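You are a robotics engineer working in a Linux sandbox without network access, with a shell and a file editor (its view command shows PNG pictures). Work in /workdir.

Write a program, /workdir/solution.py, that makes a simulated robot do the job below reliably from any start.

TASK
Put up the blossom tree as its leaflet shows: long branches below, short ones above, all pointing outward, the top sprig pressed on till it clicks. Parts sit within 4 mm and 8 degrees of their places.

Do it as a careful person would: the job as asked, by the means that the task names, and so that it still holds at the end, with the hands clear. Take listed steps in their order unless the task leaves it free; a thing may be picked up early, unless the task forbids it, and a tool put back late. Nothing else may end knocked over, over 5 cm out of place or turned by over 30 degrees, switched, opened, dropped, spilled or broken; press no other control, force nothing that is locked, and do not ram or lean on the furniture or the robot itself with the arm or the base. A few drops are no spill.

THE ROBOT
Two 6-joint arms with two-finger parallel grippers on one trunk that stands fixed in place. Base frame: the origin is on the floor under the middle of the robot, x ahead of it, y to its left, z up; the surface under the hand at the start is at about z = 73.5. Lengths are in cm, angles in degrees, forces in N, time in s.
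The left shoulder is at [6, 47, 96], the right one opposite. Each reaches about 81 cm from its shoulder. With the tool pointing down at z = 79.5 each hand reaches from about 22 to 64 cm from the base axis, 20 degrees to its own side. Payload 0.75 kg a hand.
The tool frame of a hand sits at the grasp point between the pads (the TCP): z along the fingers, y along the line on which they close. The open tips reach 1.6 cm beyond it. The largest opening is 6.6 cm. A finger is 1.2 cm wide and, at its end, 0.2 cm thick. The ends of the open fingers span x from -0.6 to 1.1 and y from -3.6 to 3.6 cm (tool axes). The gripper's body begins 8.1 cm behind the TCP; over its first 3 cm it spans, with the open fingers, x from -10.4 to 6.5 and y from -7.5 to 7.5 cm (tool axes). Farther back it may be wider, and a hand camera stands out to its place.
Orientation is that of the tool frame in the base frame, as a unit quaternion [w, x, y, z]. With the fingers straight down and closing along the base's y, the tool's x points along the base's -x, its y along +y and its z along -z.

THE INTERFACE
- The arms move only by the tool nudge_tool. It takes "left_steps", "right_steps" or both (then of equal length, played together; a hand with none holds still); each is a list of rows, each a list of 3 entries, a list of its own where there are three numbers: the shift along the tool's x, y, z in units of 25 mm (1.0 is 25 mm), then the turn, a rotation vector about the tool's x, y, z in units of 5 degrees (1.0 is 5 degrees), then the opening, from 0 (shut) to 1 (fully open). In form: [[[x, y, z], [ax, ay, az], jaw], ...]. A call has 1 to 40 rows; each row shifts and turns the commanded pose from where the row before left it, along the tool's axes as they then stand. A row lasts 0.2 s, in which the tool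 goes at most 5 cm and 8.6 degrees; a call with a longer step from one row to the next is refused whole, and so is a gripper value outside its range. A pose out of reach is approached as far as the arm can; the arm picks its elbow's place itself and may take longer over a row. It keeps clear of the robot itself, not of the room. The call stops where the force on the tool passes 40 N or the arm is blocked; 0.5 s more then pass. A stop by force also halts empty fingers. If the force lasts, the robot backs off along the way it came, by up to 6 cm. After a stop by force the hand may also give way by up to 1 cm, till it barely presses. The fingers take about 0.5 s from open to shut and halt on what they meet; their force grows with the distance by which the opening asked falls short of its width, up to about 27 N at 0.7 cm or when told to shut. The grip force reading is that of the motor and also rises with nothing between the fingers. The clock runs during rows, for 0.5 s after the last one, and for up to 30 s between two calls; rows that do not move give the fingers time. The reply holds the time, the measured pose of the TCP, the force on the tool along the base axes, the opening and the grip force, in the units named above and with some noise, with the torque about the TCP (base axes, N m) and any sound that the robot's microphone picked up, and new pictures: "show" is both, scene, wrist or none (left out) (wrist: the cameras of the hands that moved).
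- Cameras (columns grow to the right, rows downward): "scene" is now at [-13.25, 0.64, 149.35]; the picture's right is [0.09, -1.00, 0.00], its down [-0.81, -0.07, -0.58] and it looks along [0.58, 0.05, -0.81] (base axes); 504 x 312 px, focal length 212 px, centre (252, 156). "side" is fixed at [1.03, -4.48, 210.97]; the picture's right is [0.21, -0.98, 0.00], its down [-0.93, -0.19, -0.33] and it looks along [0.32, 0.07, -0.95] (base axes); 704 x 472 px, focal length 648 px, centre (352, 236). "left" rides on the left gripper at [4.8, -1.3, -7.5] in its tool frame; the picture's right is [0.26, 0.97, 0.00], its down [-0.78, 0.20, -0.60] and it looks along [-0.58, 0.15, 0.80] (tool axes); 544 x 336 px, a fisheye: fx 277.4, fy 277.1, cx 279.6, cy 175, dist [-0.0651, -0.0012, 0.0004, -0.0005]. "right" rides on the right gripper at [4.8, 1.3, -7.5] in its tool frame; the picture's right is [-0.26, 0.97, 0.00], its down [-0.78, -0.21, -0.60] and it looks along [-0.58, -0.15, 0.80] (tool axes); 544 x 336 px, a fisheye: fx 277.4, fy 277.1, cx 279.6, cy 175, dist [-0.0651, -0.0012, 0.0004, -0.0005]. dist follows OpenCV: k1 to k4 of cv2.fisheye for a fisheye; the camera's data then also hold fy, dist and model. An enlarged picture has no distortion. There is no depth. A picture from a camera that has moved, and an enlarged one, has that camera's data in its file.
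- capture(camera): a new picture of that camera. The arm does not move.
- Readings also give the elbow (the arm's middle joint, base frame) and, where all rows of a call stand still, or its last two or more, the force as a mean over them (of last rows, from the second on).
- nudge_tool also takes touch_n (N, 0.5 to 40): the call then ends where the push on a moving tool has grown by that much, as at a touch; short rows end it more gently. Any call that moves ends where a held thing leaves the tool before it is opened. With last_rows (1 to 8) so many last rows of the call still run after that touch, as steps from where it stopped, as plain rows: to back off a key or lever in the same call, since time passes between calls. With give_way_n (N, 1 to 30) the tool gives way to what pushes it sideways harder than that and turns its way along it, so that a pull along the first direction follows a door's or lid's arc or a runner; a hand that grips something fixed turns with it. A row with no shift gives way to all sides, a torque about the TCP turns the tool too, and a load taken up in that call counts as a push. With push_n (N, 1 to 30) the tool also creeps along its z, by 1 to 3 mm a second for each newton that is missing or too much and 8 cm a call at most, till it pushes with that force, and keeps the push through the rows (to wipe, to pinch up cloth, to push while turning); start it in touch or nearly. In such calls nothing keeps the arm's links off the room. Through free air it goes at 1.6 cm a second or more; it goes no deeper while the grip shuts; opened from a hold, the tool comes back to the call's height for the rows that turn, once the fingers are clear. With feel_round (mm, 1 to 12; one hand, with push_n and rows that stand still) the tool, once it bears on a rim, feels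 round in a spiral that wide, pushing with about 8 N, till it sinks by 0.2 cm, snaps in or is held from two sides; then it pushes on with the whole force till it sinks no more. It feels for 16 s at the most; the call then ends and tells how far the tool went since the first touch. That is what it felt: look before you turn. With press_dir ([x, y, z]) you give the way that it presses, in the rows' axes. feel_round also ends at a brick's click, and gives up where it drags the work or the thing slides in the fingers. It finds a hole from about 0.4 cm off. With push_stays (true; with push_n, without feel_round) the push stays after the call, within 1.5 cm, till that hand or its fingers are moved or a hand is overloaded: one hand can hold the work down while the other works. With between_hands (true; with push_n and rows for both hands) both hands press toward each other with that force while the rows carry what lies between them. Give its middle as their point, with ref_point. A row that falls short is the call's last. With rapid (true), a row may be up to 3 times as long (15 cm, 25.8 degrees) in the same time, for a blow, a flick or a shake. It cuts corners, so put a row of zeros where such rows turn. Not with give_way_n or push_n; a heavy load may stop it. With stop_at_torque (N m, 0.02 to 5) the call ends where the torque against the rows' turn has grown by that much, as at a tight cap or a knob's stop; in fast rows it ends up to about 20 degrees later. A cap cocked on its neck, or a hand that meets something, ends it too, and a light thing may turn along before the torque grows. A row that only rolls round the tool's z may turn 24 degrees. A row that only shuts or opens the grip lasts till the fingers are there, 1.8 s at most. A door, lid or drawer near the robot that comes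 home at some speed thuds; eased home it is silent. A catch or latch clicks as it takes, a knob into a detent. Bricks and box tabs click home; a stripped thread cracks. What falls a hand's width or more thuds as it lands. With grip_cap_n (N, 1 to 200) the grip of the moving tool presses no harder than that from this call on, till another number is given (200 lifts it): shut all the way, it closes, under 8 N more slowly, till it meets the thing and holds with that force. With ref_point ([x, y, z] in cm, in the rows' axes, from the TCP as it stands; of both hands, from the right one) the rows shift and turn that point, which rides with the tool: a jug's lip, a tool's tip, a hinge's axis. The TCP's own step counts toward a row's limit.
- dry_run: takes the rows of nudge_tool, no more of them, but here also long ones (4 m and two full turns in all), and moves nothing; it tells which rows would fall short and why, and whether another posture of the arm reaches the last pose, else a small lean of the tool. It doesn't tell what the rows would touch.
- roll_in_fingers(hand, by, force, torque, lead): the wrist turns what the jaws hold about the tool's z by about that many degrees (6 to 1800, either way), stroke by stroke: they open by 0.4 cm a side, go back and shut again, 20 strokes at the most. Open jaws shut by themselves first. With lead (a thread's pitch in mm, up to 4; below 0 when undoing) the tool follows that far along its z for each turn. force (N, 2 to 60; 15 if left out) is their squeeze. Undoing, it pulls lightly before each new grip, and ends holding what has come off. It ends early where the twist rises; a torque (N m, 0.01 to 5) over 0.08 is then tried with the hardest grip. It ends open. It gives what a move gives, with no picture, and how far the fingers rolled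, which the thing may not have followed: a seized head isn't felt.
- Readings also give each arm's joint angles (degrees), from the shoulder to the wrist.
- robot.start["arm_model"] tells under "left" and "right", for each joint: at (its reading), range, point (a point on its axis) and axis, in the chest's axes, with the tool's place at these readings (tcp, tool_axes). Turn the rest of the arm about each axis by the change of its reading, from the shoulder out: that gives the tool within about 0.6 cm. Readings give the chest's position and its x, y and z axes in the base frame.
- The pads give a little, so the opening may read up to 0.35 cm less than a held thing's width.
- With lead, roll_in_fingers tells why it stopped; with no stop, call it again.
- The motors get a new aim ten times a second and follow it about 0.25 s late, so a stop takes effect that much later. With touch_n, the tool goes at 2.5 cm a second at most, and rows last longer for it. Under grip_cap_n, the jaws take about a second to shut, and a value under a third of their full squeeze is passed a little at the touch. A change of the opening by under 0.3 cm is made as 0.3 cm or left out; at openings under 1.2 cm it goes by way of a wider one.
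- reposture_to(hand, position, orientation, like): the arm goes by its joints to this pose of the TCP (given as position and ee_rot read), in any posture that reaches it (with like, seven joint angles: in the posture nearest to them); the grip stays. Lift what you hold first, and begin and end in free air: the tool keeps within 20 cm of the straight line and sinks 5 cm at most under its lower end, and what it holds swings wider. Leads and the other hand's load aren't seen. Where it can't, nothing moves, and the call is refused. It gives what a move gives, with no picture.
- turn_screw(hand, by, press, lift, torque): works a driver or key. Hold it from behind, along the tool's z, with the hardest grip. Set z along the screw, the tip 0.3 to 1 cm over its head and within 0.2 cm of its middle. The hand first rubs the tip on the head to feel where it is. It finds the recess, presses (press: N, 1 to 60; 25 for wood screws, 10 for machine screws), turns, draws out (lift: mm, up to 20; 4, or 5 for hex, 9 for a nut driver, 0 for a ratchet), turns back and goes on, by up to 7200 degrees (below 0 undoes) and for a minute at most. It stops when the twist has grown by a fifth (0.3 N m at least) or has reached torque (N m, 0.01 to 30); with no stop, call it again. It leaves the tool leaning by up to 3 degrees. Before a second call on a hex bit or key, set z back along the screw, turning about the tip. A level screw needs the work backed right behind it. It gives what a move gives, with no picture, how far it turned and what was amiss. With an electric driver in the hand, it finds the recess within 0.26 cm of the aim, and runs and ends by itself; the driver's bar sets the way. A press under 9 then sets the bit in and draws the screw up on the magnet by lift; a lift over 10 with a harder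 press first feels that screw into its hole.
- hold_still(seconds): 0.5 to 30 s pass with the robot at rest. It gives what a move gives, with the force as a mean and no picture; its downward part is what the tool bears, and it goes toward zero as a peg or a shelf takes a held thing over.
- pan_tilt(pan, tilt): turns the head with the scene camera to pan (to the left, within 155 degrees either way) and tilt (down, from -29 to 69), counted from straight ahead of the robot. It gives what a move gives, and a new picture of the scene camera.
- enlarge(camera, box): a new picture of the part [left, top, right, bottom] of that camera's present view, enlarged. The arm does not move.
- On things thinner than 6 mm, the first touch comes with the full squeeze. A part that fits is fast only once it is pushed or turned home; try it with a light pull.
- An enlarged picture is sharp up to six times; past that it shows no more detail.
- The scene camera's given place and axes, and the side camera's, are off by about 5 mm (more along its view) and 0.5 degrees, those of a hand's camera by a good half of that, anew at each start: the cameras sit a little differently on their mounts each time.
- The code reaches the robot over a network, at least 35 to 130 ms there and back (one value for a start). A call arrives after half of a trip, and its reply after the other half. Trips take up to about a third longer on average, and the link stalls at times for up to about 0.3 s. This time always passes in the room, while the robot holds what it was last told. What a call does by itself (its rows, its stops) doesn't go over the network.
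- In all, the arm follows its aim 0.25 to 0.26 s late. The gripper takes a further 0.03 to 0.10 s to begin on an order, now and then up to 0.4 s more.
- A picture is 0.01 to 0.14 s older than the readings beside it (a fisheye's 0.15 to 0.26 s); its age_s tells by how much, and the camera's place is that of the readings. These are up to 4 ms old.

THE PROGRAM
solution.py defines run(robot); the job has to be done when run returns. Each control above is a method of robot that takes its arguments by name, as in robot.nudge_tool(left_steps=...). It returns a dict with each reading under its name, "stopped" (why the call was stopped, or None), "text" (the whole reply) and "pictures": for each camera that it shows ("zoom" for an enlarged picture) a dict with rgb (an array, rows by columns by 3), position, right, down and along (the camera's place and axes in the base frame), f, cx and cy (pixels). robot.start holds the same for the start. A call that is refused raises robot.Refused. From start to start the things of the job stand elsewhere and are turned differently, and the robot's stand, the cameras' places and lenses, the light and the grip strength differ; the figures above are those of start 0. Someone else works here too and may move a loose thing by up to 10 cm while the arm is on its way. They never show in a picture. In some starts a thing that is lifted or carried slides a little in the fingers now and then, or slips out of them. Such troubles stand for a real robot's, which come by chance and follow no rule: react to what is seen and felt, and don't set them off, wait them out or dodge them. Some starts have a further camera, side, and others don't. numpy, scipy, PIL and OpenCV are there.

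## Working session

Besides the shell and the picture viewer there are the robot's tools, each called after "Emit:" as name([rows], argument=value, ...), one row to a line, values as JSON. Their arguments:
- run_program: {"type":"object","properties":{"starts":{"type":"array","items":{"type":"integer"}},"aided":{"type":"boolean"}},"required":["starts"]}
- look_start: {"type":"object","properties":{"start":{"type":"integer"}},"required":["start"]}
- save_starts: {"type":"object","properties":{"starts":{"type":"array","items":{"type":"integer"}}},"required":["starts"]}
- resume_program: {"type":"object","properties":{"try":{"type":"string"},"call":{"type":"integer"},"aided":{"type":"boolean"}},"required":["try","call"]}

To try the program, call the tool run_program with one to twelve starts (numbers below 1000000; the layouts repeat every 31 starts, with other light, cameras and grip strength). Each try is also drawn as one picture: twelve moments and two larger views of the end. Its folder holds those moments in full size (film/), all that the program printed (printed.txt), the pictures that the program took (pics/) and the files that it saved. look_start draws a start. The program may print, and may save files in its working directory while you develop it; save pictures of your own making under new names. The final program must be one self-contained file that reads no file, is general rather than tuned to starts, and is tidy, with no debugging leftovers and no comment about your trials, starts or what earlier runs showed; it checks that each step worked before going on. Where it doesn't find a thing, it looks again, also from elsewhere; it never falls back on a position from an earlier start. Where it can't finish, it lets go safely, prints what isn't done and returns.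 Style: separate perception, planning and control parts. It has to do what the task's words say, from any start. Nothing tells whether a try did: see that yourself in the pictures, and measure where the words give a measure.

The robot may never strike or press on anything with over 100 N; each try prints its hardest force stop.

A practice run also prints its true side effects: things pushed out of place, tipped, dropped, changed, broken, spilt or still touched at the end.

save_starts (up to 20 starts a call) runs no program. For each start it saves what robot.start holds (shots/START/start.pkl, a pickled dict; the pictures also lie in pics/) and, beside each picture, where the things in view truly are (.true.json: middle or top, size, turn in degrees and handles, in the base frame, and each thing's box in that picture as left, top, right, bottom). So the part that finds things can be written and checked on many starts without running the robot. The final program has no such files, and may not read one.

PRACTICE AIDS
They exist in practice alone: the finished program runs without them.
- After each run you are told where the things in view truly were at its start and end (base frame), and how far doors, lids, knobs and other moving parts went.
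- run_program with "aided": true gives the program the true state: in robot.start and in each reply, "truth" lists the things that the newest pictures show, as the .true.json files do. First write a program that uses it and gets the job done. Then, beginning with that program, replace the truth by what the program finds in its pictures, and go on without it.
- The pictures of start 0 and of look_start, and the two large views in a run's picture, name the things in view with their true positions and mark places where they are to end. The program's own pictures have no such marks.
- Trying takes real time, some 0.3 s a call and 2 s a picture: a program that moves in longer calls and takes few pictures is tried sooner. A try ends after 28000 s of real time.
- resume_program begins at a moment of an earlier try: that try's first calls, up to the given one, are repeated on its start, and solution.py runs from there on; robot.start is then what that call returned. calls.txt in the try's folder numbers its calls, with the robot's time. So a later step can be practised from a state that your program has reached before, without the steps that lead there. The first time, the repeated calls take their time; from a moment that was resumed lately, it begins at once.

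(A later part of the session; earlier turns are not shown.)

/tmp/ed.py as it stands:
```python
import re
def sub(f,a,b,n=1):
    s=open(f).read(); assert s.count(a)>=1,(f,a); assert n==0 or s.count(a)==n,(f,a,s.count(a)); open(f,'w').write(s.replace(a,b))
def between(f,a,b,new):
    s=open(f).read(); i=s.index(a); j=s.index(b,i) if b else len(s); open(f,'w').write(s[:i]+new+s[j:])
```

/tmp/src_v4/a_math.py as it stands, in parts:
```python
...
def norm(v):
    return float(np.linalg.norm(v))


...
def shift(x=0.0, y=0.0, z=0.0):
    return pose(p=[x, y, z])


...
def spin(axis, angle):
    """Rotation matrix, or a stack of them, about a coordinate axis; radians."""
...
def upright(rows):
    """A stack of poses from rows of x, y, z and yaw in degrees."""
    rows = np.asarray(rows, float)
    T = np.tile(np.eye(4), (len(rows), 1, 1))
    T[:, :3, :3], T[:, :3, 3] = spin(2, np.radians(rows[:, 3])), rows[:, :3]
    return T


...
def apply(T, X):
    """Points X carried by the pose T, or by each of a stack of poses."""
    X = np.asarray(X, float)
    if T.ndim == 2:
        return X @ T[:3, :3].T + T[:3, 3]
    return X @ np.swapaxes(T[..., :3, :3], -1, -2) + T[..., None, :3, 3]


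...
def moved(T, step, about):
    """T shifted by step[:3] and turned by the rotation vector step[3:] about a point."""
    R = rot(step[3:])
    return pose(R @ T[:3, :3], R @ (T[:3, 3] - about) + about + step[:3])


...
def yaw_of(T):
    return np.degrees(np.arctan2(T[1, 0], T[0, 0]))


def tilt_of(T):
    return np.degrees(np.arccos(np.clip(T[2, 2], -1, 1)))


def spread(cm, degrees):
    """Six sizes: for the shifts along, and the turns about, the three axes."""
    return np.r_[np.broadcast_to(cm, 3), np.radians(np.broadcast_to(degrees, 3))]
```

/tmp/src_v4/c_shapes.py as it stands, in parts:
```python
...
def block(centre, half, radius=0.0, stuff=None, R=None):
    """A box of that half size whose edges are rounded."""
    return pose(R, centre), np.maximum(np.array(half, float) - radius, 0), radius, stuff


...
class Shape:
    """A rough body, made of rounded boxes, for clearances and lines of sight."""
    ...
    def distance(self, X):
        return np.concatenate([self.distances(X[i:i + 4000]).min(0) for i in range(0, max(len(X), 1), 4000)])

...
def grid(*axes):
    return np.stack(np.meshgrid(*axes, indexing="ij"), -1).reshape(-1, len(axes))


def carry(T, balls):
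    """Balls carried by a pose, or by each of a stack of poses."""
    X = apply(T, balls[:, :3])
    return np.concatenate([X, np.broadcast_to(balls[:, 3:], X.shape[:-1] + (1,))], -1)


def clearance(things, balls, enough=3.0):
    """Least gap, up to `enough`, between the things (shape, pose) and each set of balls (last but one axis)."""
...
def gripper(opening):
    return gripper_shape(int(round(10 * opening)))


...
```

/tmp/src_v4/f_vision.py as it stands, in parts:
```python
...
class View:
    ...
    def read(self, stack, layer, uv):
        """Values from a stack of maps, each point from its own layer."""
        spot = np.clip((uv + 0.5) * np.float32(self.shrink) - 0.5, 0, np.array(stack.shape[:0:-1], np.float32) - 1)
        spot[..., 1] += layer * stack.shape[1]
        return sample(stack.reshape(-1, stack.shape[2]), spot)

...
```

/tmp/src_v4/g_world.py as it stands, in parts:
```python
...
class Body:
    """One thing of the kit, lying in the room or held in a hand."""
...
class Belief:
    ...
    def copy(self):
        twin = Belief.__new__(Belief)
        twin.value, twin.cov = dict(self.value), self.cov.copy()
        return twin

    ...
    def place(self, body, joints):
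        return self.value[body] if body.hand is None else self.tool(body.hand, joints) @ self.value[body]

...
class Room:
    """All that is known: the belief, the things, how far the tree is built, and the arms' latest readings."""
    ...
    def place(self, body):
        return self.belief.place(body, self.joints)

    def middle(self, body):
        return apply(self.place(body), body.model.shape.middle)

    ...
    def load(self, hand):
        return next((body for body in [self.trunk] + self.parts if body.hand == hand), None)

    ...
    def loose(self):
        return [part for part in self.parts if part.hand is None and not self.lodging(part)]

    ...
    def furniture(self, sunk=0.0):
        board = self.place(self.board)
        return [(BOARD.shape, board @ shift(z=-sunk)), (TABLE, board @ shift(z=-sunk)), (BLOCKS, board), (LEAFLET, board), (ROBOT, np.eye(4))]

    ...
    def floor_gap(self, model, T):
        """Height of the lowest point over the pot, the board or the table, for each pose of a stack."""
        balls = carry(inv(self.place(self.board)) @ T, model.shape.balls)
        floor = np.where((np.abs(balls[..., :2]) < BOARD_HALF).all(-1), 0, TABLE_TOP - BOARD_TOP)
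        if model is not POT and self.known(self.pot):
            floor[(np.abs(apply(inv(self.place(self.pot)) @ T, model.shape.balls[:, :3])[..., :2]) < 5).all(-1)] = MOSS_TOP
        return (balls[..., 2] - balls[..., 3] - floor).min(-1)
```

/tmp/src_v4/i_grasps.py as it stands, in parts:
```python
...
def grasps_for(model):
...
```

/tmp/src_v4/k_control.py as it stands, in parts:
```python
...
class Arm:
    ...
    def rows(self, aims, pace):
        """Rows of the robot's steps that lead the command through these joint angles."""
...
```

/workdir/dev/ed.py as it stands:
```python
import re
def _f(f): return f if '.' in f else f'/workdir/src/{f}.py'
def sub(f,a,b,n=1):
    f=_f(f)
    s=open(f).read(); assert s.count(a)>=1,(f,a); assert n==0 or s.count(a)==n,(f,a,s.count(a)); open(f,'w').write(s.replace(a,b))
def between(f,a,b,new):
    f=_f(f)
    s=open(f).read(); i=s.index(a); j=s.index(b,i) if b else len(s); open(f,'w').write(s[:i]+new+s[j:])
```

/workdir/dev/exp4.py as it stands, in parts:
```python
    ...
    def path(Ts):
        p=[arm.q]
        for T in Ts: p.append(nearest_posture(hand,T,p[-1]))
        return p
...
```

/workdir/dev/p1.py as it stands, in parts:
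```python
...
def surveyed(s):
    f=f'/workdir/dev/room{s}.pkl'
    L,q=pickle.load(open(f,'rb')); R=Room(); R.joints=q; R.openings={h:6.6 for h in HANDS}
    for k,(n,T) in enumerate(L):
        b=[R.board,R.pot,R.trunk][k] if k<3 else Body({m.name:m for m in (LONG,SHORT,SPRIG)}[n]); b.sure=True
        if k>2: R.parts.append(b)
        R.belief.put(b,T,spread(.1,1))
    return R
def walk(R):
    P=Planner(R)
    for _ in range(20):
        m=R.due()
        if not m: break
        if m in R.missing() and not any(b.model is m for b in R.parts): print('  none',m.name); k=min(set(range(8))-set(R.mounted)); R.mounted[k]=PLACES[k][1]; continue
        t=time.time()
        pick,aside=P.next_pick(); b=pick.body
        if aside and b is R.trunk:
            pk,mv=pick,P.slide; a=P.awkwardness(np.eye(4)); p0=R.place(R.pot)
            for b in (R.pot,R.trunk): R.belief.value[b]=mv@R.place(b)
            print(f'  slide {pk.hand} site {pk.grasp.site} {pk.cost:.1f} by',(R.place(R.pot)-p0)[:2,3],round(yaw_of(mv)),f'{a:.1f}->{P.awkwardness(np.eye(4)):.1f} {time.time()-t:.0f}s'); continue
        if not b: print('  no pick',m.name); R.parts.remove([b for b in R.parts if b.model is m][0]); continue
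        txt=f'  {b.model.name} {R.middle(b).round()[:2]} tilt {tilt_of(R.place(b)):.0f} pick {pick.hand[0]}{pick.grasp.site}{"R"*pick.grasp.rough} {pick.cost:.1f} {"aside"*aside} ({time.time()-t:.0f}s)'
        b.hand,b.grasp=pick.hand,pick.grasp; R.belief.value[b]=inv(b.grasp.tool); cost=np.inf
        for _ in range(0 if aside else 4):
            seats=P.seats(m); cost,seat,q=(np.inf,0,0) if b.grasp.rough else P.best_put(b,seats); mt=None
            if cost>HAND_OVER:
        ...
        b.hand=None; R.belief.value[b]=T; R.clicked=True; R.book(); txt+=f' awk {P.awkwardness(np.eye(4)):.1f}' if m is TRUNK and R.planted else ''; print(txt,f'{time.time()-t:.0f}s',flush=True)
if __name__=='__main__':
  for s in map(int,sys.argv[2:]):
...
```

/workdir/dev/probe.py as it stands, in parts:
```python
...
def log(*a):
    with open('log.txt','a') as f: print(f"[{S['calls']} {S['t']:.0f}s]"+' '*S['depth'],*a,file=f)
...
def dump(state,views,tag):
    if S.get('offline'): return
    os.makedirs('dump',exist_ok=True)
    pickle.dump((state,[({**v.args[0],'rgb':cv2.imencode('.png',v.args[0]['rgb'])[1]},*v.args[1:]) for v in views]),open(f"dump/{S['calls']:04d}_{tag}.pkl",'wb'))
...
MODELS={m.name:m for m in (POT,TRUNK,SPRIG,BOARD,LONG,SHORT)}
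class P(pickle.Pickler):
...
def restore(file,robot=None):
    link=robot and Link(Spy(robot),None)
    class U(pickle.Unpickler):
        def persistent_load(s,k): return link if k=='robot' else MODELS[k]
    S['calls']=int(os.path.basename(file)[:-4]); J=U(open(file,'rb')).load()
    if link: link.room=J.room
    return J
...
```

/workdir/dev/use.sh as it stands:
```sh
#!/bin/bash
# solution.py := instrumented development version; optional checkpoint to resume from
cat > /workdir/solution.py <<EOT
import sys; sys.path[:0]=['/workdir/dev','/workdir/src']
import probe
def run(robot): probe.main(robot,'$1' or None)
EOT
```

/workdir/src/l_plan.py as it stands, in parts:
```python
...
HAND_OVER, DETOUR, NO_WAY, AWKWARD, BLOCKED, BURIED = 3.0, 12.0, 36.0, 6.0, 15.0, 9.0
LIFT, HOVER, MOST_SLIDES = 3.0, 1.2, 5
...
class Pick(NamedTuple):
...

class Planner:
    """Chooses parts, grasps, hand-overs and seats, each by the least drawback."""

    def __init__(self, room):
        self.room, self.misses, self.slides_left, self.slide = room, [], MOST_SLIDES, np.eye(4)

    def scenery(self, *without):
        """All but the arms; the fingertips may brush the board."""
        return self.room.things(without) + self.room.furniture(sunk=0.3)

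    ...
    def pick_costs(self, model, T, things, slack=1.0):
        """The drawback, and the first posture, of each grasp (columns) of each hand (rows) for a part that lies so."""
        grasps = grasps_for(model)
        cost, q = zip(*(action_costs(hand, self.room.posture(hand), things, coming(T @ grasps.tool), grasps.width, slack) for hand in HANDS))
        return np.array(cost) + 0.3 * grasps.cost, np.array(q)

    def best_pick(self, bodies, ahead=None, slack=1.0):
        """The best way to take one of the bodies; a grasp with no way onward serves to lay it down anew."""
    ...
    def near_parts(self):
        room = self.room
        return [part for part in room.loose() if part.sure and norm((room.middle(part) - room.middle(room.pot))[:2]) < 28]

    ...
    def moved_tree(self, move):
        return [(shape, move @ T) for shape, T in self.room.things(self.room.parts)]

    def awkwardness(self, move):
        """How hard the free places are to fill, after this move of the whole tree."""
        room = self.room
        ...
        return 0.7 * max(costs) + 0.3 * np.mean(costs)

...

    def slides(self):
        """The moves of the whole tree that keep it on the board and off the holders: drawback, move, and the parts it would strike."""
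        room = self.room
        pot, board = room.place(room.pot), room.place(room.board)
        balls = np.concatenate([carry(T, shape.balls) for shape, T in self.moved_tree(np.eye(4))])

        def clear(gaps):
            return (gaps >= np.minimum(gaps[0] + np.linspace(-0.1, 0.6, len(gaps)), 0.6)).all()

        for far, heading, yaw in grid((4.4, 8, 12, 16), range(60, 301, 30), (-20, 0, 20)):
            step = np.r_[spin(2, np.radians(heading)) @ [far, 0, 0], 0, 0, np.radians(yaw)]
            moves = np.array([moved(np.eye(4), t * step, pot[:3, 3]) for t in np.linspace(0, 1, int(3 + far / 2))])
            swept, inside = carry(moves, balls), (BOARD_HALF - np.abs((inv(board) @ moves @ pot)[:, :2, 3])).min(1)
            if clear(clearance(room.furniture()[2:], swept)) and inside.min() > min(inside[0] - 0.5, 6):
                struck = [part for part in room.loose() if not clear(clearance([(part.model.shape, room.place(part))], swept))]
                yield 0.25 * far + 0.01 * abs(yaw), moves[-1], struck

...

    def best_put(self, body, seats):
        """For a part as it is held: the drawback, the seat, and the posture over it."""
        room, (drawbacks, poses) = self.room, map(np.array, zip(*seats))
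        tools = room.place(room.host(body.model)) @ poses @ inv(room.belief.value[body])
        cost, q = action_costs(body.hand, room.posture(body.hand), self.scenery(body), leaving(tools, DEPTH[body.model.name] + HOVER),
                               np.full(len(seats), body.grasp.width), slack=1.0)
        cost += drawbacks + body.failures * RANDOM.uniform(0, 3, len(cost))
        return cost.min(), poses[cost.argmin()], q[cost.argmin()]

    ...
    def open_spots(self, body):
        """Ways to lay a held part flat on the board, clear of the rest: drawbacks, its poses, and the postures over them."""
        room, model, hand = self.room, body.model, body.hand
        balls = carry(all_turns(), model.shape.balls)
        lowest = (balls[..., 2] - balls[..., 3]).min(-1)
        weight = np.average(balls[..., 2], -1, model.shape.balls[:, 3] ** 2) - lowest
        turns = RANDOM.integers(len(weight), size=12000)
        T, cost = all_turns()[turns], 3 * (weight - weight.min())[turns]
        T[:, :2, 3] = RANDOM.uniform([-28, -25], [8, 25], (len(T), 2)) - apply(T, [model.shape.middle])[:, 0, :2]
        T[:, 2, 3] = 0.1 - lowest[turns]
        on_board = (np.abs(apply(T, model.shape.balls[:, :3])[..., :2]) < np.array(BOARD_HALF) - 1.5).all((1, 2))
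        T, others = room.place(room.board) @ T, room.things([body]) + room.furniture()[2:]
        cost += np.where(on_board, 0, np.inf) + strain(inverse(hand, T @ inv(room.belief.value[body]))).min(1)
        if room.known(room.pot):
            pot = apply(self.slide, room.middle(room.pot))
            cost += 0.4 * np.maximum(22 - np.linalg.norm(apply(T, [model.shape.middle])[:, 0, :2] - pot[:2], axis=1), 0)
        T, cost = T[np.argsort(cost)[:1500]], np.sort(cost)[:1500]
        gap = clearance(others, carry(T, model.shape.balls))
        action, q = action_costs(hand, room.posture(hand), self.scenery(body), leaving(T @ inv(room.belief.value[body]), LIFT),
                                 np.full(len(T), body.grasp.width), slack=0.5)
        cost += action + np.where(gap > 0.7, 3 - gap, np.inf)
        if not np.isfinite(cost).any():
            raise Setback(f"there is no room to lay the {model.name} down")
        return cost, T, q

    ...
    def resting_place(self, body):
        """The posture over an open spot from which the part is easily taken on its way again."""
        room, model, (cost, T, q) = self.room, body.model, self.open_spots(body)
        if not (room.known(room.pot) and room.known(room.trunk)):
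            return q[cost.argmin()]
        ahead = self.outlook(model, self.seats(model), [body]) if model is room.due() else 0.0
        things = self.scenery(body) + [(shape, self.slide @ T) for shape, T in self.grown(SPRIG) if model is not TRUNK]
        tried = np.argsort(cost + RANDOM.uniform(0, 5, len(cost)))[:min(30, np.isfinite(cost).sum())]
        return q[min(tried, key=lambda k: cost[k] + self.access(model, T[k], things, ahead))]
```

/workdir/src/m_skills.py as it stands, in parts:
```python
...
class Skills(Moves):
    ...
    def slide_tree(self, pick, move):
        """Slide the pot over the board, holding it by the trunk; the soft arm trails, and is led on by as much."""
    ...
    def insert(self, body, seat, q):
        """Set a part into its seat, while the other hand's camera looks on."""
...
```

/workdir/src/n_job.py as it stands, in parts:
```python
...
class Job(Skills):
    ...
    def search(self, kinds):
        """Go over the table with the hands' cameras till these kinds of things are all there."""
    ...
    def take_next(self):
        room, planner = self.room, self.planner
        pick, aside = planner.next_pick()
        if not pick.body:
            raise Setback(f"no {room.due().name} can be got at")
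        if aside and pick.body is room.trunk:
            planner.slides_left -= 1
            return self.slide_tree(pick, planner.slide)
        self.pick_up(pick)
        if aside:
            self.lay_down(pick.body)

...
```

```bash
cd /workdir && cat > /tmp/e4.py <<'EOF'
import sys; sys.path.insert(0,'/workdir/dev')
from ed import *
between('l_plan','''    def slides(self):''','''    def best_put(self''','''    def legs(self, before, turns):
        """The straight slides of the whole tree, from where an earlier move has taken it, that keep it on the board and off the holders."""
        room = self.room
        pot, board = before @ room.place(room.pot), room.place(room.board)
        balls = np.concatenate([carry(T, shape.balls) for shape, T in self.moved_tree(before)])

        def clear(gaps):
            return (gaps >= np.minimum(gaps[0] + np.linspace(-0.1, 0.6, len(gaps)), 0.6)).all()

        for far, heading, yaw in grid((4.4, 8, 12), range(60, 301, 30), turns):
            step = np.r_[spin(2, np.radians(heading)) @ [far, 0, 0], 0, 0, np.radians(yaw)]
            moves = np.array([moved(np.eye(4), t * step, pot[:3, 3]) for t in np.linspace(0, 1, 8)])
            swept, inside = carry(moves, balls), (BOARD_HALF - np.abs((inv(board) @ moves @ pot)[:, :2, 3])).min(1)
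            if clear(clearance(room.furniture()[2:], swept)) and inside.min() > min(inside[0] - 0.5, 6):
                struck = {part for part in room.loose() if not clear(clearance([(part.model.shape, room.place(part))], swept))}
                yield Slide(0.25 * far + 0.01 * abs(yaw), moves[-1], moves[-1] @ before, struck)

    def detours(self):
        """Slides in two legs, one for each place that they lead to."""
        slides = [Slide(first.cost + second.cost, first.leg, second.whole, first.struck | second.struck)
                  for first in self.legs(np.eye(4), [0]) for second in self.legs(first.whole, [0])]
        pot = self.room.middle(self.room.pot)
        return {tuple(apply(slide.whole, pot) // 4): slide for slide in sorted(slides, key=lambda slide: -slide.cost)}.values()

    def gainful(self, slides):
        """Of these slides, best first, those that are worth their trouble; they also count the parts that they would bury as struck."""
        now, burdens, near, options = self.awkwardness(np.eye(4)), self.burdens(np.eye(4)), self.near_parts(), []
        buried = burdens == NO_WAY
        for slide in slides:
            relief, after = now - self.awkwardness(slide.whole), self.burdens(slide.whole)
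            hindering = slide.struck | {part for part, loss in zip(near, after - burdens) if loss > 2.5}
            gain = (relief if now >= AWKWARD else min(relief, 0)) + BURIED * (after[buried] < NO_WAY).sum() - slide.cost - 0.7 * len(hindering)
            if gain > 0 and not any(part in slide.struck for part, lost in zip(near, buried) if lost):
                options.append(slide._replace(cost=-gain, struck=hindering))
        return sorted(options, key=lambda slide: slide.cost)

    def plan_slide(self):
        """If the tree stands too far off, or buries a part: a pick of its trunk to slide it by, or of a part in the way of that."""
        room, self.slide = self.room, NO_SLIDE
        if not self.slides_left or self.awkwardness(np.eye(4)) < AWKWARD and NO_WAY not in self.burdens(np.eye(4)):
            return None
        trunk, grasps = room.place(room.trunk), grasps_for(TRUNK)
        cost, q = self.pick_costs(TRUNK, trunk, self.scenery(room.trunk))
        for slide in self.gainful(self.legs(np.eye(4), (-20, 0, 20))) or self.gainful(self.detours()):
            things = [thing for thing in self.moved_tree(slide.leg) if thing[0] is not TRUNK.shape] + room.furniture()
            total = cost + self.pick_costs(TRUNK, slide.leg @ trunk, things)[0] + 0.5 * grasps.point[:, 2]
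            side, k = np.unravel_index(total.argmin(), total.shape)
            pick = self.best_pick(slide.struck) if slide.struck else Pick(total[side, k], room.trunk, HANDS[side], grasps.each[k], q[side, k])
            if np.isfinite(total[side, k]) and pick.body:
                self.slide = slide
                return pick
        return None

''')
sub('l_plan','''class Planner:''','''class Slide(NamedTuple):
    """A move of the whole tree over the board, its first straight leg, and the loose parts in its way."""
    cost: float
    leg: np.ndarray
    whole: np.ndarray
    struck: set


NO_SLIDE = Slide(0.0, np.eye(4), np.eye(4), set())


class Planner:''')
sub('l_plan','room, [], MOST_SLIDES, np.eye(4)','room, [], MOST_SLIDES, NO_SLIDE')
sub('l_plan','''            pot = apply(self.slide, room.middle(room.pot))
            cost += 0.4 * np.maximum(22 - np.linalg.norm(apply(T, [model.shape.middle])[:, 0, :2] - pot[:2], axis=1), 0)
''','''            pots = apply(np.array([self.slide.leg, self.slide.whole]), [room.middle(room.pot)])[:, 0, :2]
            cost += 0.4 * np.maximum(22 - np.linalg.norm(apply(T, [model.shape.middle])[..., :2] - pots, axis=-1).min(1), 0)
''')
sub('l_plan','[(shape, self.slide @ T) for shape','[(shape, self.slide.whole @ T) for shape')
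sub('n_job','self.slide_tree(pick, planner.slide)','self.slide_tree(pick, planner.slide.leg)')
sub('dev/p1.py','pk,mv=pick,P.slide;','pk,mv=pick,P.slide.leg;')
EOF
dev/py /tmp/e4.py; cat > /tmp/d.py <<'EOF'
import sys,time
from p1 import *
import probe
probe.log=lambda *a:None
for f in sys.argv[1:]:
    J=probe.restore(f); print(f); walk(J.room)
EOF
cp /tmp/d.py dev/p5.py; dev/py dev/p5.py runs/026_start16/ck/103.pkl | cut -c1-140
```

```text
runs/026_start16/ck/103.pkl
  short [53.  2.] tilt 127 pick r1 24.2 aside (14s) lay [ 43. -26.  77.] tilt 127 17s
  slide right site 3 4.5 by [-4.    6.93] 0 11.4->11.9 12s
  slide right site 3 4.6 by [-3.81 -2.2 ] 20 11.9->1.6 22s
  long [54. 28.] tilt 54 pick l2 2.1  (6s) put 1.0 6s
  long [46. 20.] tilt 51 pick l2 2.4  (2s) put 1.1 2s
  long [36. 16.] tilt 2 pick l0 4.0  (1s) put 1.3 2s
  long [54. 16.] tilt 1 pick l0 11.5  (1s) > r1 > l0 > r3 put 0.1 2s
  short [ 43. -26.] tilt 127 pick r2 4.0  (3s) put 2.2 3s
  short [37.  1.] tilt 127 pick l1 4.6  (1s) > r2 put 0.0 1s
  short [ 33. -30.] tilt 141 pick r1 5.5  (0s) > l2 put 0.9 1s
  sprig [ 50. -32.] tilt 104 pick r0 1.4  (1s) put 0.4 1s
```

```bash
cd /workdir && cat > dev/p6.py <<'EOF'
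# planner walks on layouts mixed from the recorded ones
import sys,os,glob,re
from p1 import *
import probe
probe.log=lambda *a:None
def pool():
    f='/workdir/dev/pool.pkl'
    if os.path.exists(f): return pickle.load(open(f,'rb'))
    out=[]
    for run in sorted(glob.glob('/workdir/runs/02[156]_start*')):
        n=int(re.search(r'^\[(\d+) \S+ +pick_up',open(run+'/log.txt').read(),re.M)[1]); n=max(k for k in (int(x[:-4]) for x in os.listdir(run+'/ck')) if k<=n)
        R=probe.restore(f'{run}/ck/{n}.pkl').room; B=inv(R.place(R.board))
        out.append((R.place(R.board),[(b.model.name,B@R.place(b)) for b in [R.pot,R.trunk]+R.parts]))
    pickle.dump(out,open(f,'wb')); return out
def mixed(seed):
    rng=np.random.default_rng(seed); L=pool(); every=[x for _,l in L for x in l]; R=Room()
    R.joints={h:probe.PARKED[h].copy() for h in HANDS}; R.openings={h:6.6 for h in HANDS}
    B=upright([[rng.uniform(55,62),rng.uniform(-10,4),BOARD_TOP,rng.uniform(-3,3)]])[0]; R.belief.put(R.board,B,spread(.1,1))
    for name in ['pot','trunk']+['long']*4+['short']*3+['sprig']:
        m=probe.MODELS[name]; own=[T for n,T in every if n==name]
        while True:
            T=own[rng.integers(len(own))]; held=name!='pot' and tilt_of(T)<8 and clearance([(BLOCKS,np.eye(4))],np.r_[apply(T,TIPS[name]),0][None])<0
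            if not held: T=moved(T,np.r_[rng.normal(size=2)*(1.5 if name in('pot','trunk') else 3),0,0,0,rng.uniform(-np.pi,np.pi)],apply(T,m.shape.middle))
            balls=carry(B@T,m.shape.balls)
            if not held and name!='pot':
                T=shift(z=-R.floor_gap(m,(B@T)[None])[0])@T; balls=carry(B@T,m.shape.balls)
            if clearance(R.things()+([] if held else R.furniture()[2:]),balls)>0.1: break
        b={'pot':R.pot,'trunk':R.trunk}.get(name) or Body(m); b.sure=True
        if name not in('pot','trunk'): R.parts.append(b)
        R.belief.put(b,B@T,spread(.1,1))
    return R
if __name__=='__main__':
    if len(sys.argv)==1:
        for B,l in pool(): print(B[:2,3].round(),l[0][1][:2,3].round(),round(yaw_of(l[0][1]))%90,len(l),end=' | ')
    for s in map(int,sys.argv[1:]):
        R=mixed(s); print('seed',s,'board',R.place(R.board)[:2,3].round(),'pot',R.middle(R.pot)[:2].round(),flush=True); walk(R); print('end',s,R.due() and R.due().name,flush=True)
EOF
dev/py dev/p6.py; sed -i 's/for _ in range(20):/for _ in range(30):/' dev/p1.py; (nohup nice -n 19 dev/py dev/p6.py $(seq 1 40) > /tmp/p6a.txt 2>&1 &) ; dev/use.sh; rm -rf /tmp/src_v5; cp -r src /tmp/src_v5
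```

```text
[61. -2.] [-7. -2.] 75 10 | [60. -2.] [-0. -6.] 85 10 | [63. -7.] [ 1. -7.] 74 9 | [66. -9.] [-11. -25.] 59 10 | [65. -1.] [-7.  0.] 0 9 | [57.  3.] [-10.  -1.] 81 10 | [61. -9.] [-7. -0.] 0 10 | [58.  2.] [-9.  0.] 45 10 | [ 60. -10.] [-6.  0.] 0 10 | [56. -5.] [-8.  7.] 1 10 | [57.  4.] [-6.  3.] 77 10 | [61. -0.] [-6. -0.] 0 10 | [61. -4.] [  1. -10.] 69 10 | [57.  4.] [-10.  -1.] 81 10 | [57.  2.] [-9.  0.] 44 10 | [56. -0.] [-4.  5.] 3 10 | 
```

Emit:
run_program(starts=[47,43,6,7,10,17,18,31])

```text
start 47: the program ran to its end; ended at 1231 s after 673 calls; force stops 0; side effects: none; picture: runs/027_start47/film.png
truly, at the start (base frame, cm): blue glazed pot middle [61.3, -14.6, 77.1], turned -23.0 degrees; tree trunk middle [40.4, -10.2, 82.7], turned 11.0 degrees; long branch middle [36.0, 16.6, 78.8], turned 88.0 degrees; long branch middle [46.0, 20.8, 75.6], turned 103.0 degrees; long branch middle [54.4, 16.0, 78.8], turned 88.0 degrees; long branch middle [54.8, 27.9, 75.1], turned -36.0 degrees; short branch middle [32.6, -30.0, 76.3], turned -29.0 degrees; short branch middle [52.8, 1.7, 76.4], turned 86.0 degrees; short branch middle [36.7, 1.3, 76.4], turned 38.0 degrees; top sprig middle [50.9, -32.1, 75.2], turned -26.0 degrees; blossom tree work board middle [60.9, -4.1, 75.4], turned -92.0 degrees
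truly, at the end (base frame, cm): blue glazed pot middle [51.9, -10.5, 77.1], turned -23.0 degrees; tree trunk middle [51.9, -10.5, 85.0], turned -24.0 degrees; long branch middle [55.6, -20.3, 86.6], turned -69.0 degrees; long branch middle [61.6, -6.8, 87.2], turned 21.0 degrees; long branch middle [48.2, -0.8, 86.4], turned 111.0 degrees; long branch middle [42.2, -14.3, 87.4], turned -159.0 degrees; short branch middle [47.6, -14.7, 91.9], turned -134.0 degrees; short branch middle [52.5, -4.6, 92.3], turned 86.0 degrees; short branch middle [57.3, -13.1, 91.5], turned -24.0 degrees; top sprig middle [52.1, -10.3, 95.8], turned 52.0 degrees
truly, parts that move: red gift box right front ear turns from 90 (shut) to 0 (open) degrees: -0 at the start, -0 to -0 on the way, -0 at the end; red gift box front wall turns from 90 (shut) to 0 (open) degrees: 0 at the start, 0 to 0 on the way, 0 at the end; red gift box left front ear turns from 90 (shut) to 0 (open) degrees: -0 at the start, -0 to -0 on the way, -0 at the end
Setback: the fingers missed the long.
Setback: the fingers missed the long.
Setback: the left arm stopped: stopped in row 8 (left hand): the held thing left the tool; the commanded pose is now the measured one.
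Setback: the fingers missed the long.
Setback: the fingers missed the long.
Setback: the fingers missed the long.
Setback: the fingers missed the long.
DONE
off 0.00/0.0 0.00/0.0 0.00/0.0 0.00/0.0 0.00/0.0 0.00/0.0 0.00/0.0 0.00/0.0 cpu 248 wall 1698

start 43: the program ran to its end; ended at 985 s after 565 calls; force stops 0; side effects: none; picture: runs/027_start43/film.png
truly, at the start (base frame, cm): blue glazed pot middle [48.5, 0.8, 77.1], turned 91.0 degrees; tree trunk middle [32.8, -0.5, 82.7], turned 69.0 degrees; long branch middle [33.5, 32.6, 75.1], turned -149.0 degrees; long branch middle [39.7, 14.1, 78.8], turned 90.0 degrees; long branch middle [48.9, 14.2, 78.8], turned 90.0 degrees; long branch middle [58.1, 14.3, 78.8], turned 90.0 degrees; short branch middle [50.2, -19.5, 76.0], turned -46.0 degrees; short branch middle [44.0, -13.4, 76.4], turned 13.0 degrees; short branch middle [51.6, -39.9, 75.1], turned -55.0 degrees; top sprig middle [62.3, -17.1, 75.5], turned 93.0 degrees; blossom tree work board middle [56.2, -5.7, 75.4], turned -90.0 degrees
truly, at the end (base frame, cm): blue glazed pot middle [48.4, 0.8, 77.1], turned 91.0 degrees; tree trunk middle [48.4, 0.8, 85.0], turned 92.0 degrees; long branch middle [41.4, -6.8, 86.4], turned -133.0 degrees; long branch middle [56.1, -6.2, 87.4], turned -43.0 degrees; long branch middle [40.8, 7.9, 87.2], turned 137.0 degrees; long branch middle [55.5, 8.5, 86.6], turned 47.0 degrees; short branch middle [48.4, 6.8, 91.5], turned 92.0 degrees; short branch middle [42.8, -1.3, 92.3], turned -158.0 degrees; short branch middle [54.0, -1.2, 91.9], turned -18.0 degrees; top sprig middle [48.2, 0.7, 95.8], turned -169.0 degrees
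Setback: the right hand was held up on its way.
Setback: the right hand was held up on its way.
Setback: the right hand was held up on its way.
DONE
off 0.00/0.0 0.00/0.0 0.00/0.0 0.00/0.0 0.00/0.0 0.00/0.0 0.00/0.0 0.00/0.0 cpu 176 wall 1395

start 6: the program ran to its end; ended at 880 s after 509 calls; force stops 0; side effects: none; picture: runs/027_start6/film.png
truly, at the start (base frame, cm): blue glazed pot middle [48.7, -1.5, 77.1], turned -92.0 degrees; tree trunk middle [33.2, -6.0, 82.7], turned -128.0 degrees; long branch middle [29.8, 18.9, 78.8], turned 88.0 degrees; long branch middle [39.0, 18.7, 78.8], turned 88.0 degrees; long branch middle [48.2, 18.4, 78.8], turned 88.0 degrees; long branch middle [57.4, 18.1, 78.8], turned 88.0 degrees; short branch middle [42.2, -24.9, 76.4], turned 70.0 degrees; short branch middle [32.3, 9.0, 76.4], turned -148.0 degrees; short branch middle [46.7, -31.7, 75.9], turned -76.0 degrees; top sprig middle [57.8, -12.9, 75.5], turned 139.0 degrees; blossom tree work board middle [54.7, -1.7, 75.4], turned -92.0 degrees; blossom tree leaflet middle [74.6, -2.3, 87.7], turned -92.0 degrees
truly, at the end (base frame, cm): blue glazed pot middle [48.7, -1.5, 77.1], turned -92.0 degrees; tree trunk middle [48.7, -1.5, 85.0], turned -92.0 degrees; long branch middle [41.1, -8.7, 86.6], turned -137.0 degrees; long branch middle [41.6, 6.1, 87.4], turned 133.0 degrees; long branch middle [55.9, -9.1, 87.2], turned -47.0 degrees; long branch middle [56.3, 5.6, 86.4], turned 43.0 degrees; short branch middle [48.3, -7.5, 91.5], turned -92.0 degrees; short branch middle [43.3, 0.9, 91.9], turned 158.0 degrees; short branch middle [54.4, 0.1, 92.3], turned 18.0 degrees; top sprig middle [48.5, -1.4, 95.8], turned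 140.0 degrees
Setback: the fingers missed the long.
DONE
off 0.00/0.0 0.00/0.0 0.00/0.0 0.00/0.0 0.00/0.0 0.00/0.0 0.00/0.0 0.00/0.0 cpu 129 wall 1280

start 7: the program ran to its end; ended at 1045 s after 586 calls; force stops 0; side effects: none; picture: runs/027_start7/film.png
truly, at the start (base frame, cm): blue glazed pot middle [49.3, 2.2, 77.1], turned -176.0 degrees; tree trunk middle [32.5, 2.5, 82.7], turned 138.0 degrees; long branch middle [32.0, 17.6, 78.8], turned 87.0 degrees; long branch middle [41.2, 17.0, 78.8], turned 87.0 degrees; long branch middle [50.4, 16.5, 78.8], turned 87.0 degrees; long branch middle [59.6, 15.9, 78.8], turned 87.0 degrees; short branch middle [28.9, -21.7, 77.2], turned 84.0 degrees; short branch middle [36.0, -16.8, 76.0], turned 44.0 degrees; short branch middle [46.6, -35.5, 75.5], turned -69.0 degrees; top sprig middle [50.5, -9.6, 75.5], turned -3.0 degrees; blossom tree work board middle [56.3, -3.8, 75.4], turned -93.0 degrees
truly, at the end (base frame, cm): blue glazed pot middle [49.3, 2.2, 77.1], turned -176.0 degrees; tree trunk middle [49.3, 2.2, 85.0], turned 95.0 degrees; long branch middle [57.2, -4.5, 87.4], turned -40.0 degrees; long branch middle [41.3, 8.9, 87.2], turned 140.0 degrees; long branch middle [42.5, -5.8, 86.4], turned -130.0 degrees; long branch middle [56.0, 10.1, 86.6], turned 50.0 degrees; short branch middle [55.0, 0.4, 91.9], turned -15.0 degrees; short branch middle [49.0, 8.2, 91.5], turned 95.0 degrees; short branch middle [43.8, -0.1, 92.3], turned -155.0 degrees; top sprig middle [49.0, 2.2, 95.8], turned -174.0 degrees
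Setback: the fingers missed the long.
Setback: the fingers missed the long.
Setback: the fingers missed the long.
Setback: the short has moved.
DONE
off 0.00/0.0 0.00/0.0 0.00/0.0 0.00/0.0 0.00/0.0 0.00/0.0 0.00/0.0 0.00/0.0 cpu 174 wall 1435

start 10: the program ran to its end; ended at 829 s after 493 calls; force stops 0; side effects: none; picture: runs/027_start10/film.png
truly, at the start (base frame, cm): blue glazed pot middle [54.8, 5.0, 77.1], turned -98.0 degrees; tree trunk middle [31.4, -9.3, 82.7], turned 86.0 degrees; long branch middle [34.4, 6.9, 76.0], turned -42.0 degrees; long branch middle [40.2, 29.9, 75.4], turned -98.0 degrees; long branch middle [48.6, 19.2, 78.8], turned 90.0 degrees; long branch middle [57.8, 19.2, 78.8], turned 90.0 degrees; short branch middle [37.4, -30.1, 75.3], turned -160.0 degrees; short branch middle [46.3, -15.7, 77.0], turned -17.0 degrees; short branch middle [46.5, -30.8, 75.5], turned 3.0 degrees; top sprig middle [53.6, -11.4, 75.5], turned -116.0 degrees; blossom tree work board middle [55.7, -0.7, 75.4], turned -90.0 degrees
truly, at the end (base frame, cm): blue glazed pot middle [54.8, 5.0, 77.1], turned -98.0 degrees; tree trunk middle [54.8, 5.0, 85.0], turned 81.0 degrees; long branch middle [61.0, -3.4, 87.4], turned -54.0 degrees; long branch middle [46.4, -1.1, 86.4], turned -144.0 degrees; long branch middle [48.7, 13.4, 87.2], turned 126.0 degrees; long branch middle [63.2, 11.2, 86.6], turned 36.0 degrees; short branch middle [48.9, 4.1, 92.3], turned -169.0 degrees; short branch middle [59.9, 1.9, 91.9], turned -29.0 degrees; short branch middle [56.0, 10.9, 91.5], turned 81.0 degrees; top sprig middle [54.6, 5.0, 95.8], turned -175.0 degrees
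Setback: the left hand was held up on its way.
DONE
off 0.00/0.0 0.00/0.0 0.00/0.0 0.00/0.0 0.00/0.0 0.00/0.0 0.00/0.0 0.00/0.0 cpu 127 wall 1182

start 17: the program ran to its end; ended at 802 s after 469 calls; force stops 0; side effects: none; picture: runs/027_start17/film.png
truly, at the start (base frame, cm): blue glazed pot middle [53.7, -4.5, 77.1], turned -105.0 degrees; tree trunk middle [35.6, -7.5, 82.7], turned -13.0 degrees; long branch middle [33.0, 24.6, 75.3], turned 77.0 degrees; long branch middle [35.8, 6.6, 76.0], turned 169.0 degrees; long branch middle [46.6, 25.6, 75.3], turned 103.0 degrees; long branch middle [61.1, 18.3, 78.8], turned 92.0 degrees; short branch middle [42.1, -33.7, 75.5], turned -9.0 degrees; short branch middle [52.3, -27.0, 75.9], turned -117.0 degrees; short branch middle [52.7, -22.4, 76.0], turned 147.0 degrees; top sprig middle [47.1, 7.6, 75.5], turned -99.0 degrees; blossom tree work board middle [59.9, -1.7, 75.4], turned -88.0 degrees
truly, at the end (base frame, cm): blue glazed pot middle [53.7, -4.5, 77.1], turned -105.0 degrees; tree trunk middle [53.7, -4.5, 85.0], turned -14.0 degrees; long branch middle [48.3, 4.4, 86.4], turned 121.0 degrees; long branch middle [44.8, -10.0, 87.4], turned -149.0 degrees; long branch middle [59.1, -13.4, 86.6], turned -59.0 degrees; long branch middle [62.6, 0.9, 87.2], turned 31.0 degrees; short branch middle [59.4, -6.1, 91.5], turned -14.0 degrees; short branch middle [53.3, 1.4, 92.3], turned 96.0 degrees; short branch middle [50.2, -9.4, 91.9], turned -124.0 degrees; top sprig middle [53.8, -4.3, 95.8], turned 75.0 degrees
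truly, parts that move: red gift box right front ear turns from 90 (shut) to 0 (open) degrees: -0 at the start, -0 to -0 on the way, -0 at the end; red gift box front wall turns from 90 (shut) to 0 (open) degrees: 0 at the start, 0 to 0 on the way, 0 at the end; red gift box left front ear turns from 90 (shut) to 0 (open) degrees: -0 at the start, -0 to -0 on the way, -0 at the end
Setback: the right arm stopped: stopped in row 6 (right hand): the held thing left the tool; the commanded pose is now the measured one.
DONE
off 0.00/0.0 0.00/0.0 0.00/0.0 0.00/0.0 0.00/0.0 0.00/0.0 0.00/0.0 0.00/0.0 cpu 121 wall 1165

start 18: the program ran to its end; ended at 875 s after 492 calls; force stops 0; side effects: none; picture: runs/027_start18/film.png
truly, at the start (base frame, cm): blue glazed pot middle [49.7, -7.2, 77.1], turned 30.0 degrees; tree trunk middle [31.5, -5.2, 82.9], turned -89.0 degrees; long branch middle [29.0, 6.9, 76.6], turned -88.0 degrees; long branch middle [38.4, 14.8, 78.8], turned 91.0 degrees; long branch middle [47.6, 15.0, 78.8], turned 91.0 degrees; long branch middle [59.5, 22.7, 75.4], turned 180.0 degrees; short branch middle [28.3, -12.6, 76.4], turned -158.0 degrees; short branch middle [30.1, -33.6, 75.5], turned 59.0 degrees; short branch middle [49.3, -29.6, 76.4], turned -127.0 degrees; top sprig middle [42.0, -27.9, 75.5], turned -23.0 degrees; blossom tree work board middle [55.0, -4.9, 75.4], turned -89.0 degrees
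truly, at the end (base frame, cm): blue glazed pot middle [49.7, -7.2, 77.1], turned 30.0 degrees; tree trunk middle [49.7, -7.2, 85.0], turned -149.0 degrees; long branch middle [59.8, -9.8, 86.4], turned -14.0 degrees; long branch middle [47.2, -17.3, 87.2], turned -104.0 degrees; long branch middle [39.6, -4.7, 86.6], turned 166.0 degrees; long branch middle [52.3, 2.9, 87.4], turned 76.0 degrees; short branch middle [54.2, -11.2, 92.3], turned -39.0 degrees; short branch middle [48.8, -1.3, 91.9], turned 101.0 degrees; short branch middle [44.5, -10.1, 91.5], turned -149.0 degrees; top sprig middle [49.9, -7.0, 95.8], turned 60.0 degrees
Setback: the left arm stopped: stopped in row 10 (left hand): the held thing left the tool; the commanded pose is now the measured one.
DONE
off 0.00/0.0 0.00/0.0 0.00/0.0 0.00/0.0 0.00/0.0 0.00/0.0 0.00/0.0 0.00/0.0 cpu 122 wall 1226

start 31: the program ran to its end; ended at 838 s after 477 calls; force stops 0; side effects: none; picture: runs/027_start31/film.png
truly, at the start (base frame, cm): blue glazed pot middle [54.2, 0.1, 77.1], turned 177.0 degrees; tree trunk middle [38.6, 3.0, 82.9], turned -89.0 degrees; long branch middle [37.1, 28.1, 75.5], turned 93.0 degrees; long branch middle [41.1, 13.4, 75.9], turned -7.0 degrees; long branch middle [51.2, 21.4, 75.9], turned -64.0 degrees; long branch middle [60.2, 22.1, 77.1], turned -81.0 degrees; short branch middle [37.5, -11.3, 76.8], turned 83.0 degrees; short branch middle [63.4, -24.1, 75.9], turned -51.0 degrees; short branch middle [44.5, -20.7, 76.4], turned -63.0 degrees; top sprig middle [54.8, 12.1, 75.5], turned 83.0 degrees; blossom tree work board middle [62.1, 3.5, 75.4], turned -89.0 degrees
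truly, at the end (base frame, cm): blue glazed pot middle [51.1, 2.8, 77.1], turned 179.0 degrees; tree trunk middle [51.1, 2.8, 85.0], turned -1.0 degrees; long branch middle [43.9, 10.3, 86.4], turned 134.0 degrees; long branch middle [58.4, -4.7, 86.6], turned -46.0 degrees; long branch middle [58.6, 10.0, 87.2], turned 44.0 degrees; long branch middle [43.6, -4.5, 87.4], turned -136.0 degrees; short branch middle [48.7, -2.7, 91.9], turned -111.0 degrees; short branch middle [57.1, 2.4, 91.5], turned -1.0 degrees; short branch middle [49.4, 8.5, 92.3], turned 109.0 degrees; top sprig middle [51.0, 3.0, 95.8], turned 101.0 degrees
truly, parts that move: red gift box front wall turns from 90 (shut) to 0 (open) degrees: 0 at the start, 0 to 0 on the way, 0 at the end; red gift box left front ear turns from 90 (shut) to 0 (open) degrees: -0 at the start, -0 to -0 on the way, -0 at the end; red gift box right front ear turns from 90 (shut) to 0 (open) degrees: -0 at the start, -0 to -0 on the way, -0 at the end
DONE
off 0.00/0.0 0.00/0.0 0.00/0.0 0.00/0.0 0.00/0.0 0.00/0.0 0.00/0.0 0.00/0.0 cpu 146 wall 1253
```

```bash
cd /workdir; diff -rq src /tmp/src_v5 | grep -v pycache; cat solution.py | head -3; pgrep -af p6.py | head -2; grep -E "^end|no pick|Error|no room" /tmp/p6a.txt | tr '\n' ';'; echo; for s in 47 6 7; do echo == $s; grep -B8 "SETBACK the fingers missed" runs/027_start$s/log.txt | grep -E "pick_up|obs|shut" | cut -c1-75 | paste - - - ; done
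```

```text
import sys; sys.path[:0]=['/workdir/dev','/workdir/src']
import probe
def run(robot): probe.main(robot,'' or None)
end 1 None;end 2 None;end 3 None;  no pick long;end 4 None;end 5 None;end 6 None;end 7 None;end 8 None;end 9 None;end 10 None;end 11 None;end 12 None;end 13 None;end 14 None;end 15 None;end 16 None;end 17 None;end 18 None;end 19 None;end 20 None;end 21 None;end 22 None;end 23 None;end 24 None;end 25 None;end 26 None;end 27 None;end 28 None;end 29 None;end 30 None;end 31 None;end 32 None;end 33 None;end 34 None;end 35 None;end 36 None;end 37 None;end 38 None;end 39 None;end 40 None;
== 47
[215 461s] pick_up long left site2 cost 4.5	[217 472s]  obs l:lo 15/15 -> long 0.06cm 0.5d 	[220 478s]  shut left 1.34 10.3
[235 503s] pick_up long left site2 cost 4.7	[237 514s]  obs l:lo 14/15 -> long 0.12cm 0.1d 	[240 520s]  shut left 1.34 9.7
[282 590s] pick_up long left site2 cost 6.1	[284 600s]  obs l:lo 14/15 -> long 0.05cm 1.1d 	[287 606s]  shut left 1.38 9.5
[351 707s] pick_up long left site2 cost 6.4	[353 713s]  obs l:lo 14/15 -> long 0.06cm 0.5d 	[356 720s]  shut left 1.34 9.8
[372 747s] pick_up long left site2 cost 10.2	[374 755s]  obs l:lo 13/15 -> long 0.16cm 0.6d 	[377 761s]  shut left 1.36 9.9
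[391 779s] pick_up long left site2 cost 8.9	[393 787s]  obs l:lo 14/15 -> long 0.08cm 1.5d 	[398 797s]  shut left 1.34 10.2
== 6
[142 270s] pick_up long left site2 cost 3.0	[144 278s]  obs l:lo 14/16 -> long 0.17cm 0.9d 	[147 285s]  shut left 1.68 10.2
== 7
[126 274s] pick_up long left site2 cost 26.1	[128 287s]  obs l:lo 13/15 -> long 0.11cm 0.3d 	[131 293s]  shut left 1.68 11.0
[146 316s] pick_up long left site2 cost 27.9	[148 325s]  obs l:lo 12/15 -> long 0.07cm 0.1d 	[152 333s]  shut left 1.36 10.2
[166 356s] pick_up long left site2 cost 30.0	[168 369s]  obs l:lo 14/15 -> long 0.12cm 0.3d 	[172 378s]  shut left 1.68 9.9
```

```bash
cd /workdir && cat > /tmp/d.py <<'EOF'
from probe import *
knob=Shape([block([0,0,1.1],[.7,.7,1.1],.3)])
for m in (LONG,SHORT):
    G=grasps_for(m); rows=[]
    for k in range(G.firm):
        g=G.each[k]
        if g.site<2: continue
        w=g.width
        for o in np.arange(2.3,g.width,-.1):
            b=carry(g.tool,gripper(o).balls)
            if (knob.distance(b[:,:3])-b[:,3]).min()<0.0: w=o; break
        b=carry(g.tool,gripper(g.width).balls)
        rows.append((g.site,round(w,1),(knob.distance(b[:,:3])-b[:,3]).min(),g.cost))
    r=np.array(rows)
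    for s in np.unique(r[:,0]):
        x=r[r[:,0]==s]; print(m.name,s,len(x),dict(zip(*[a.tolist() for a in np.unique(x[:,1],return_counts=True)])),'gap pct',np.percentile(x[:,2],[10,30,50,70,90]))
EOF
dev/py /tmp/d.py; grep -h -A9 "pick_up long.*site2" runs/02[67]_start*/log.txt | grep -E "^\S+ \S+  shut" | awk '{print ($6<20?"light":"full"), $5}' | sort | uniq -c | awk '{printf "%s:%s×%s ", $2,$3,$1}'; echo; awk '/^seed 4 /,/^end 4 /' /tmp/p6a.txt | cut -c1-130; grep -c slide /tmp/p6a.txt; grep -c " lay " /tmp/p6a.txt
```

```text
long 2.0 236 {1.0: 158, 1.2: 12, 1.3: 4, 1.4: 8, 1.5: 18, 1.6: 30, 1.7: 4, 1.9: 2} gap pct [-0.29 -0.03  0.17  0.23  0.24]
long 3.0 294 {1.0: 234, 1.1: 4, 1.2: 12, 1.4: 14, 1.5: 16, 1.6: 14} gap pct [-0.22  0.39  1.08  1.38  1.46]
short 2.0 440 {1.0: 208, 1.1: 20, 1.2: 16, 1.3: 30, 1.4: 44, 1.5: 18, 1.6: 56, 1.7: 28, 1.8: 12, 1.9: 8} gap pct [-0.32 -0.2  -0.03  0.07  0.16]
full:0.89×2 full:0.9×10 full:0.91×2 full:0.92×15 full:0.96×1 full:1.18×1 full:1.27×1 full:1.28×1 full:1.33×1 light:0.92×2 light:0.93×1 light:0.94×3 light:0.95×1 light:0.96×1 light:0.98×1 light:1.02×2 light:1.34×4 light:1.36×2 light:1.38×1 light:1.54×1 light:1.68×3 light:2.23×1 
seed 4 board [62. -3.] pot [55.  2.]
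  trunk [ 43. -10.] tilt 0 pick r0 0.6  (2s) put 0.3 awk 11.9 3s
  slide right site 5 4.8 by [-6.93 -4.  ] -20 11.9->1.5 52s
  sprig [ 51. -15.] tilt 92 pick r0 27.0 aside (26s) lay [ 44. -26.  76.] tilt 93 28s
  long [44. 16.] tilt 3 pick l0 1.3  (51s) put 0.5 53s
  long [53. 17.] tilt 4 pick l2 2.9  (59s) put 0.3 60s
  long [35. 16.] tilt 2 pick l2 5.3  (47s) put 0.8 47s
  no pick long
  none long
  short [ 42. -35.] tilt 133 pick r1 5.0  (1s) > l2 put 0.5 3s
  short [ 57. -28.] tilt 124 pick r1 5.4  (1s) > l2 put 0.5 2s
  short [ 65. -22.] tilt 125 pick r2 9.1  (2s) > l1 > r0 put 0.8 4s
  sprig [ 44. -26.] tilt 93 pick r0 3.6  (3s) put 2.9 3s
end 4 None
12
36
```

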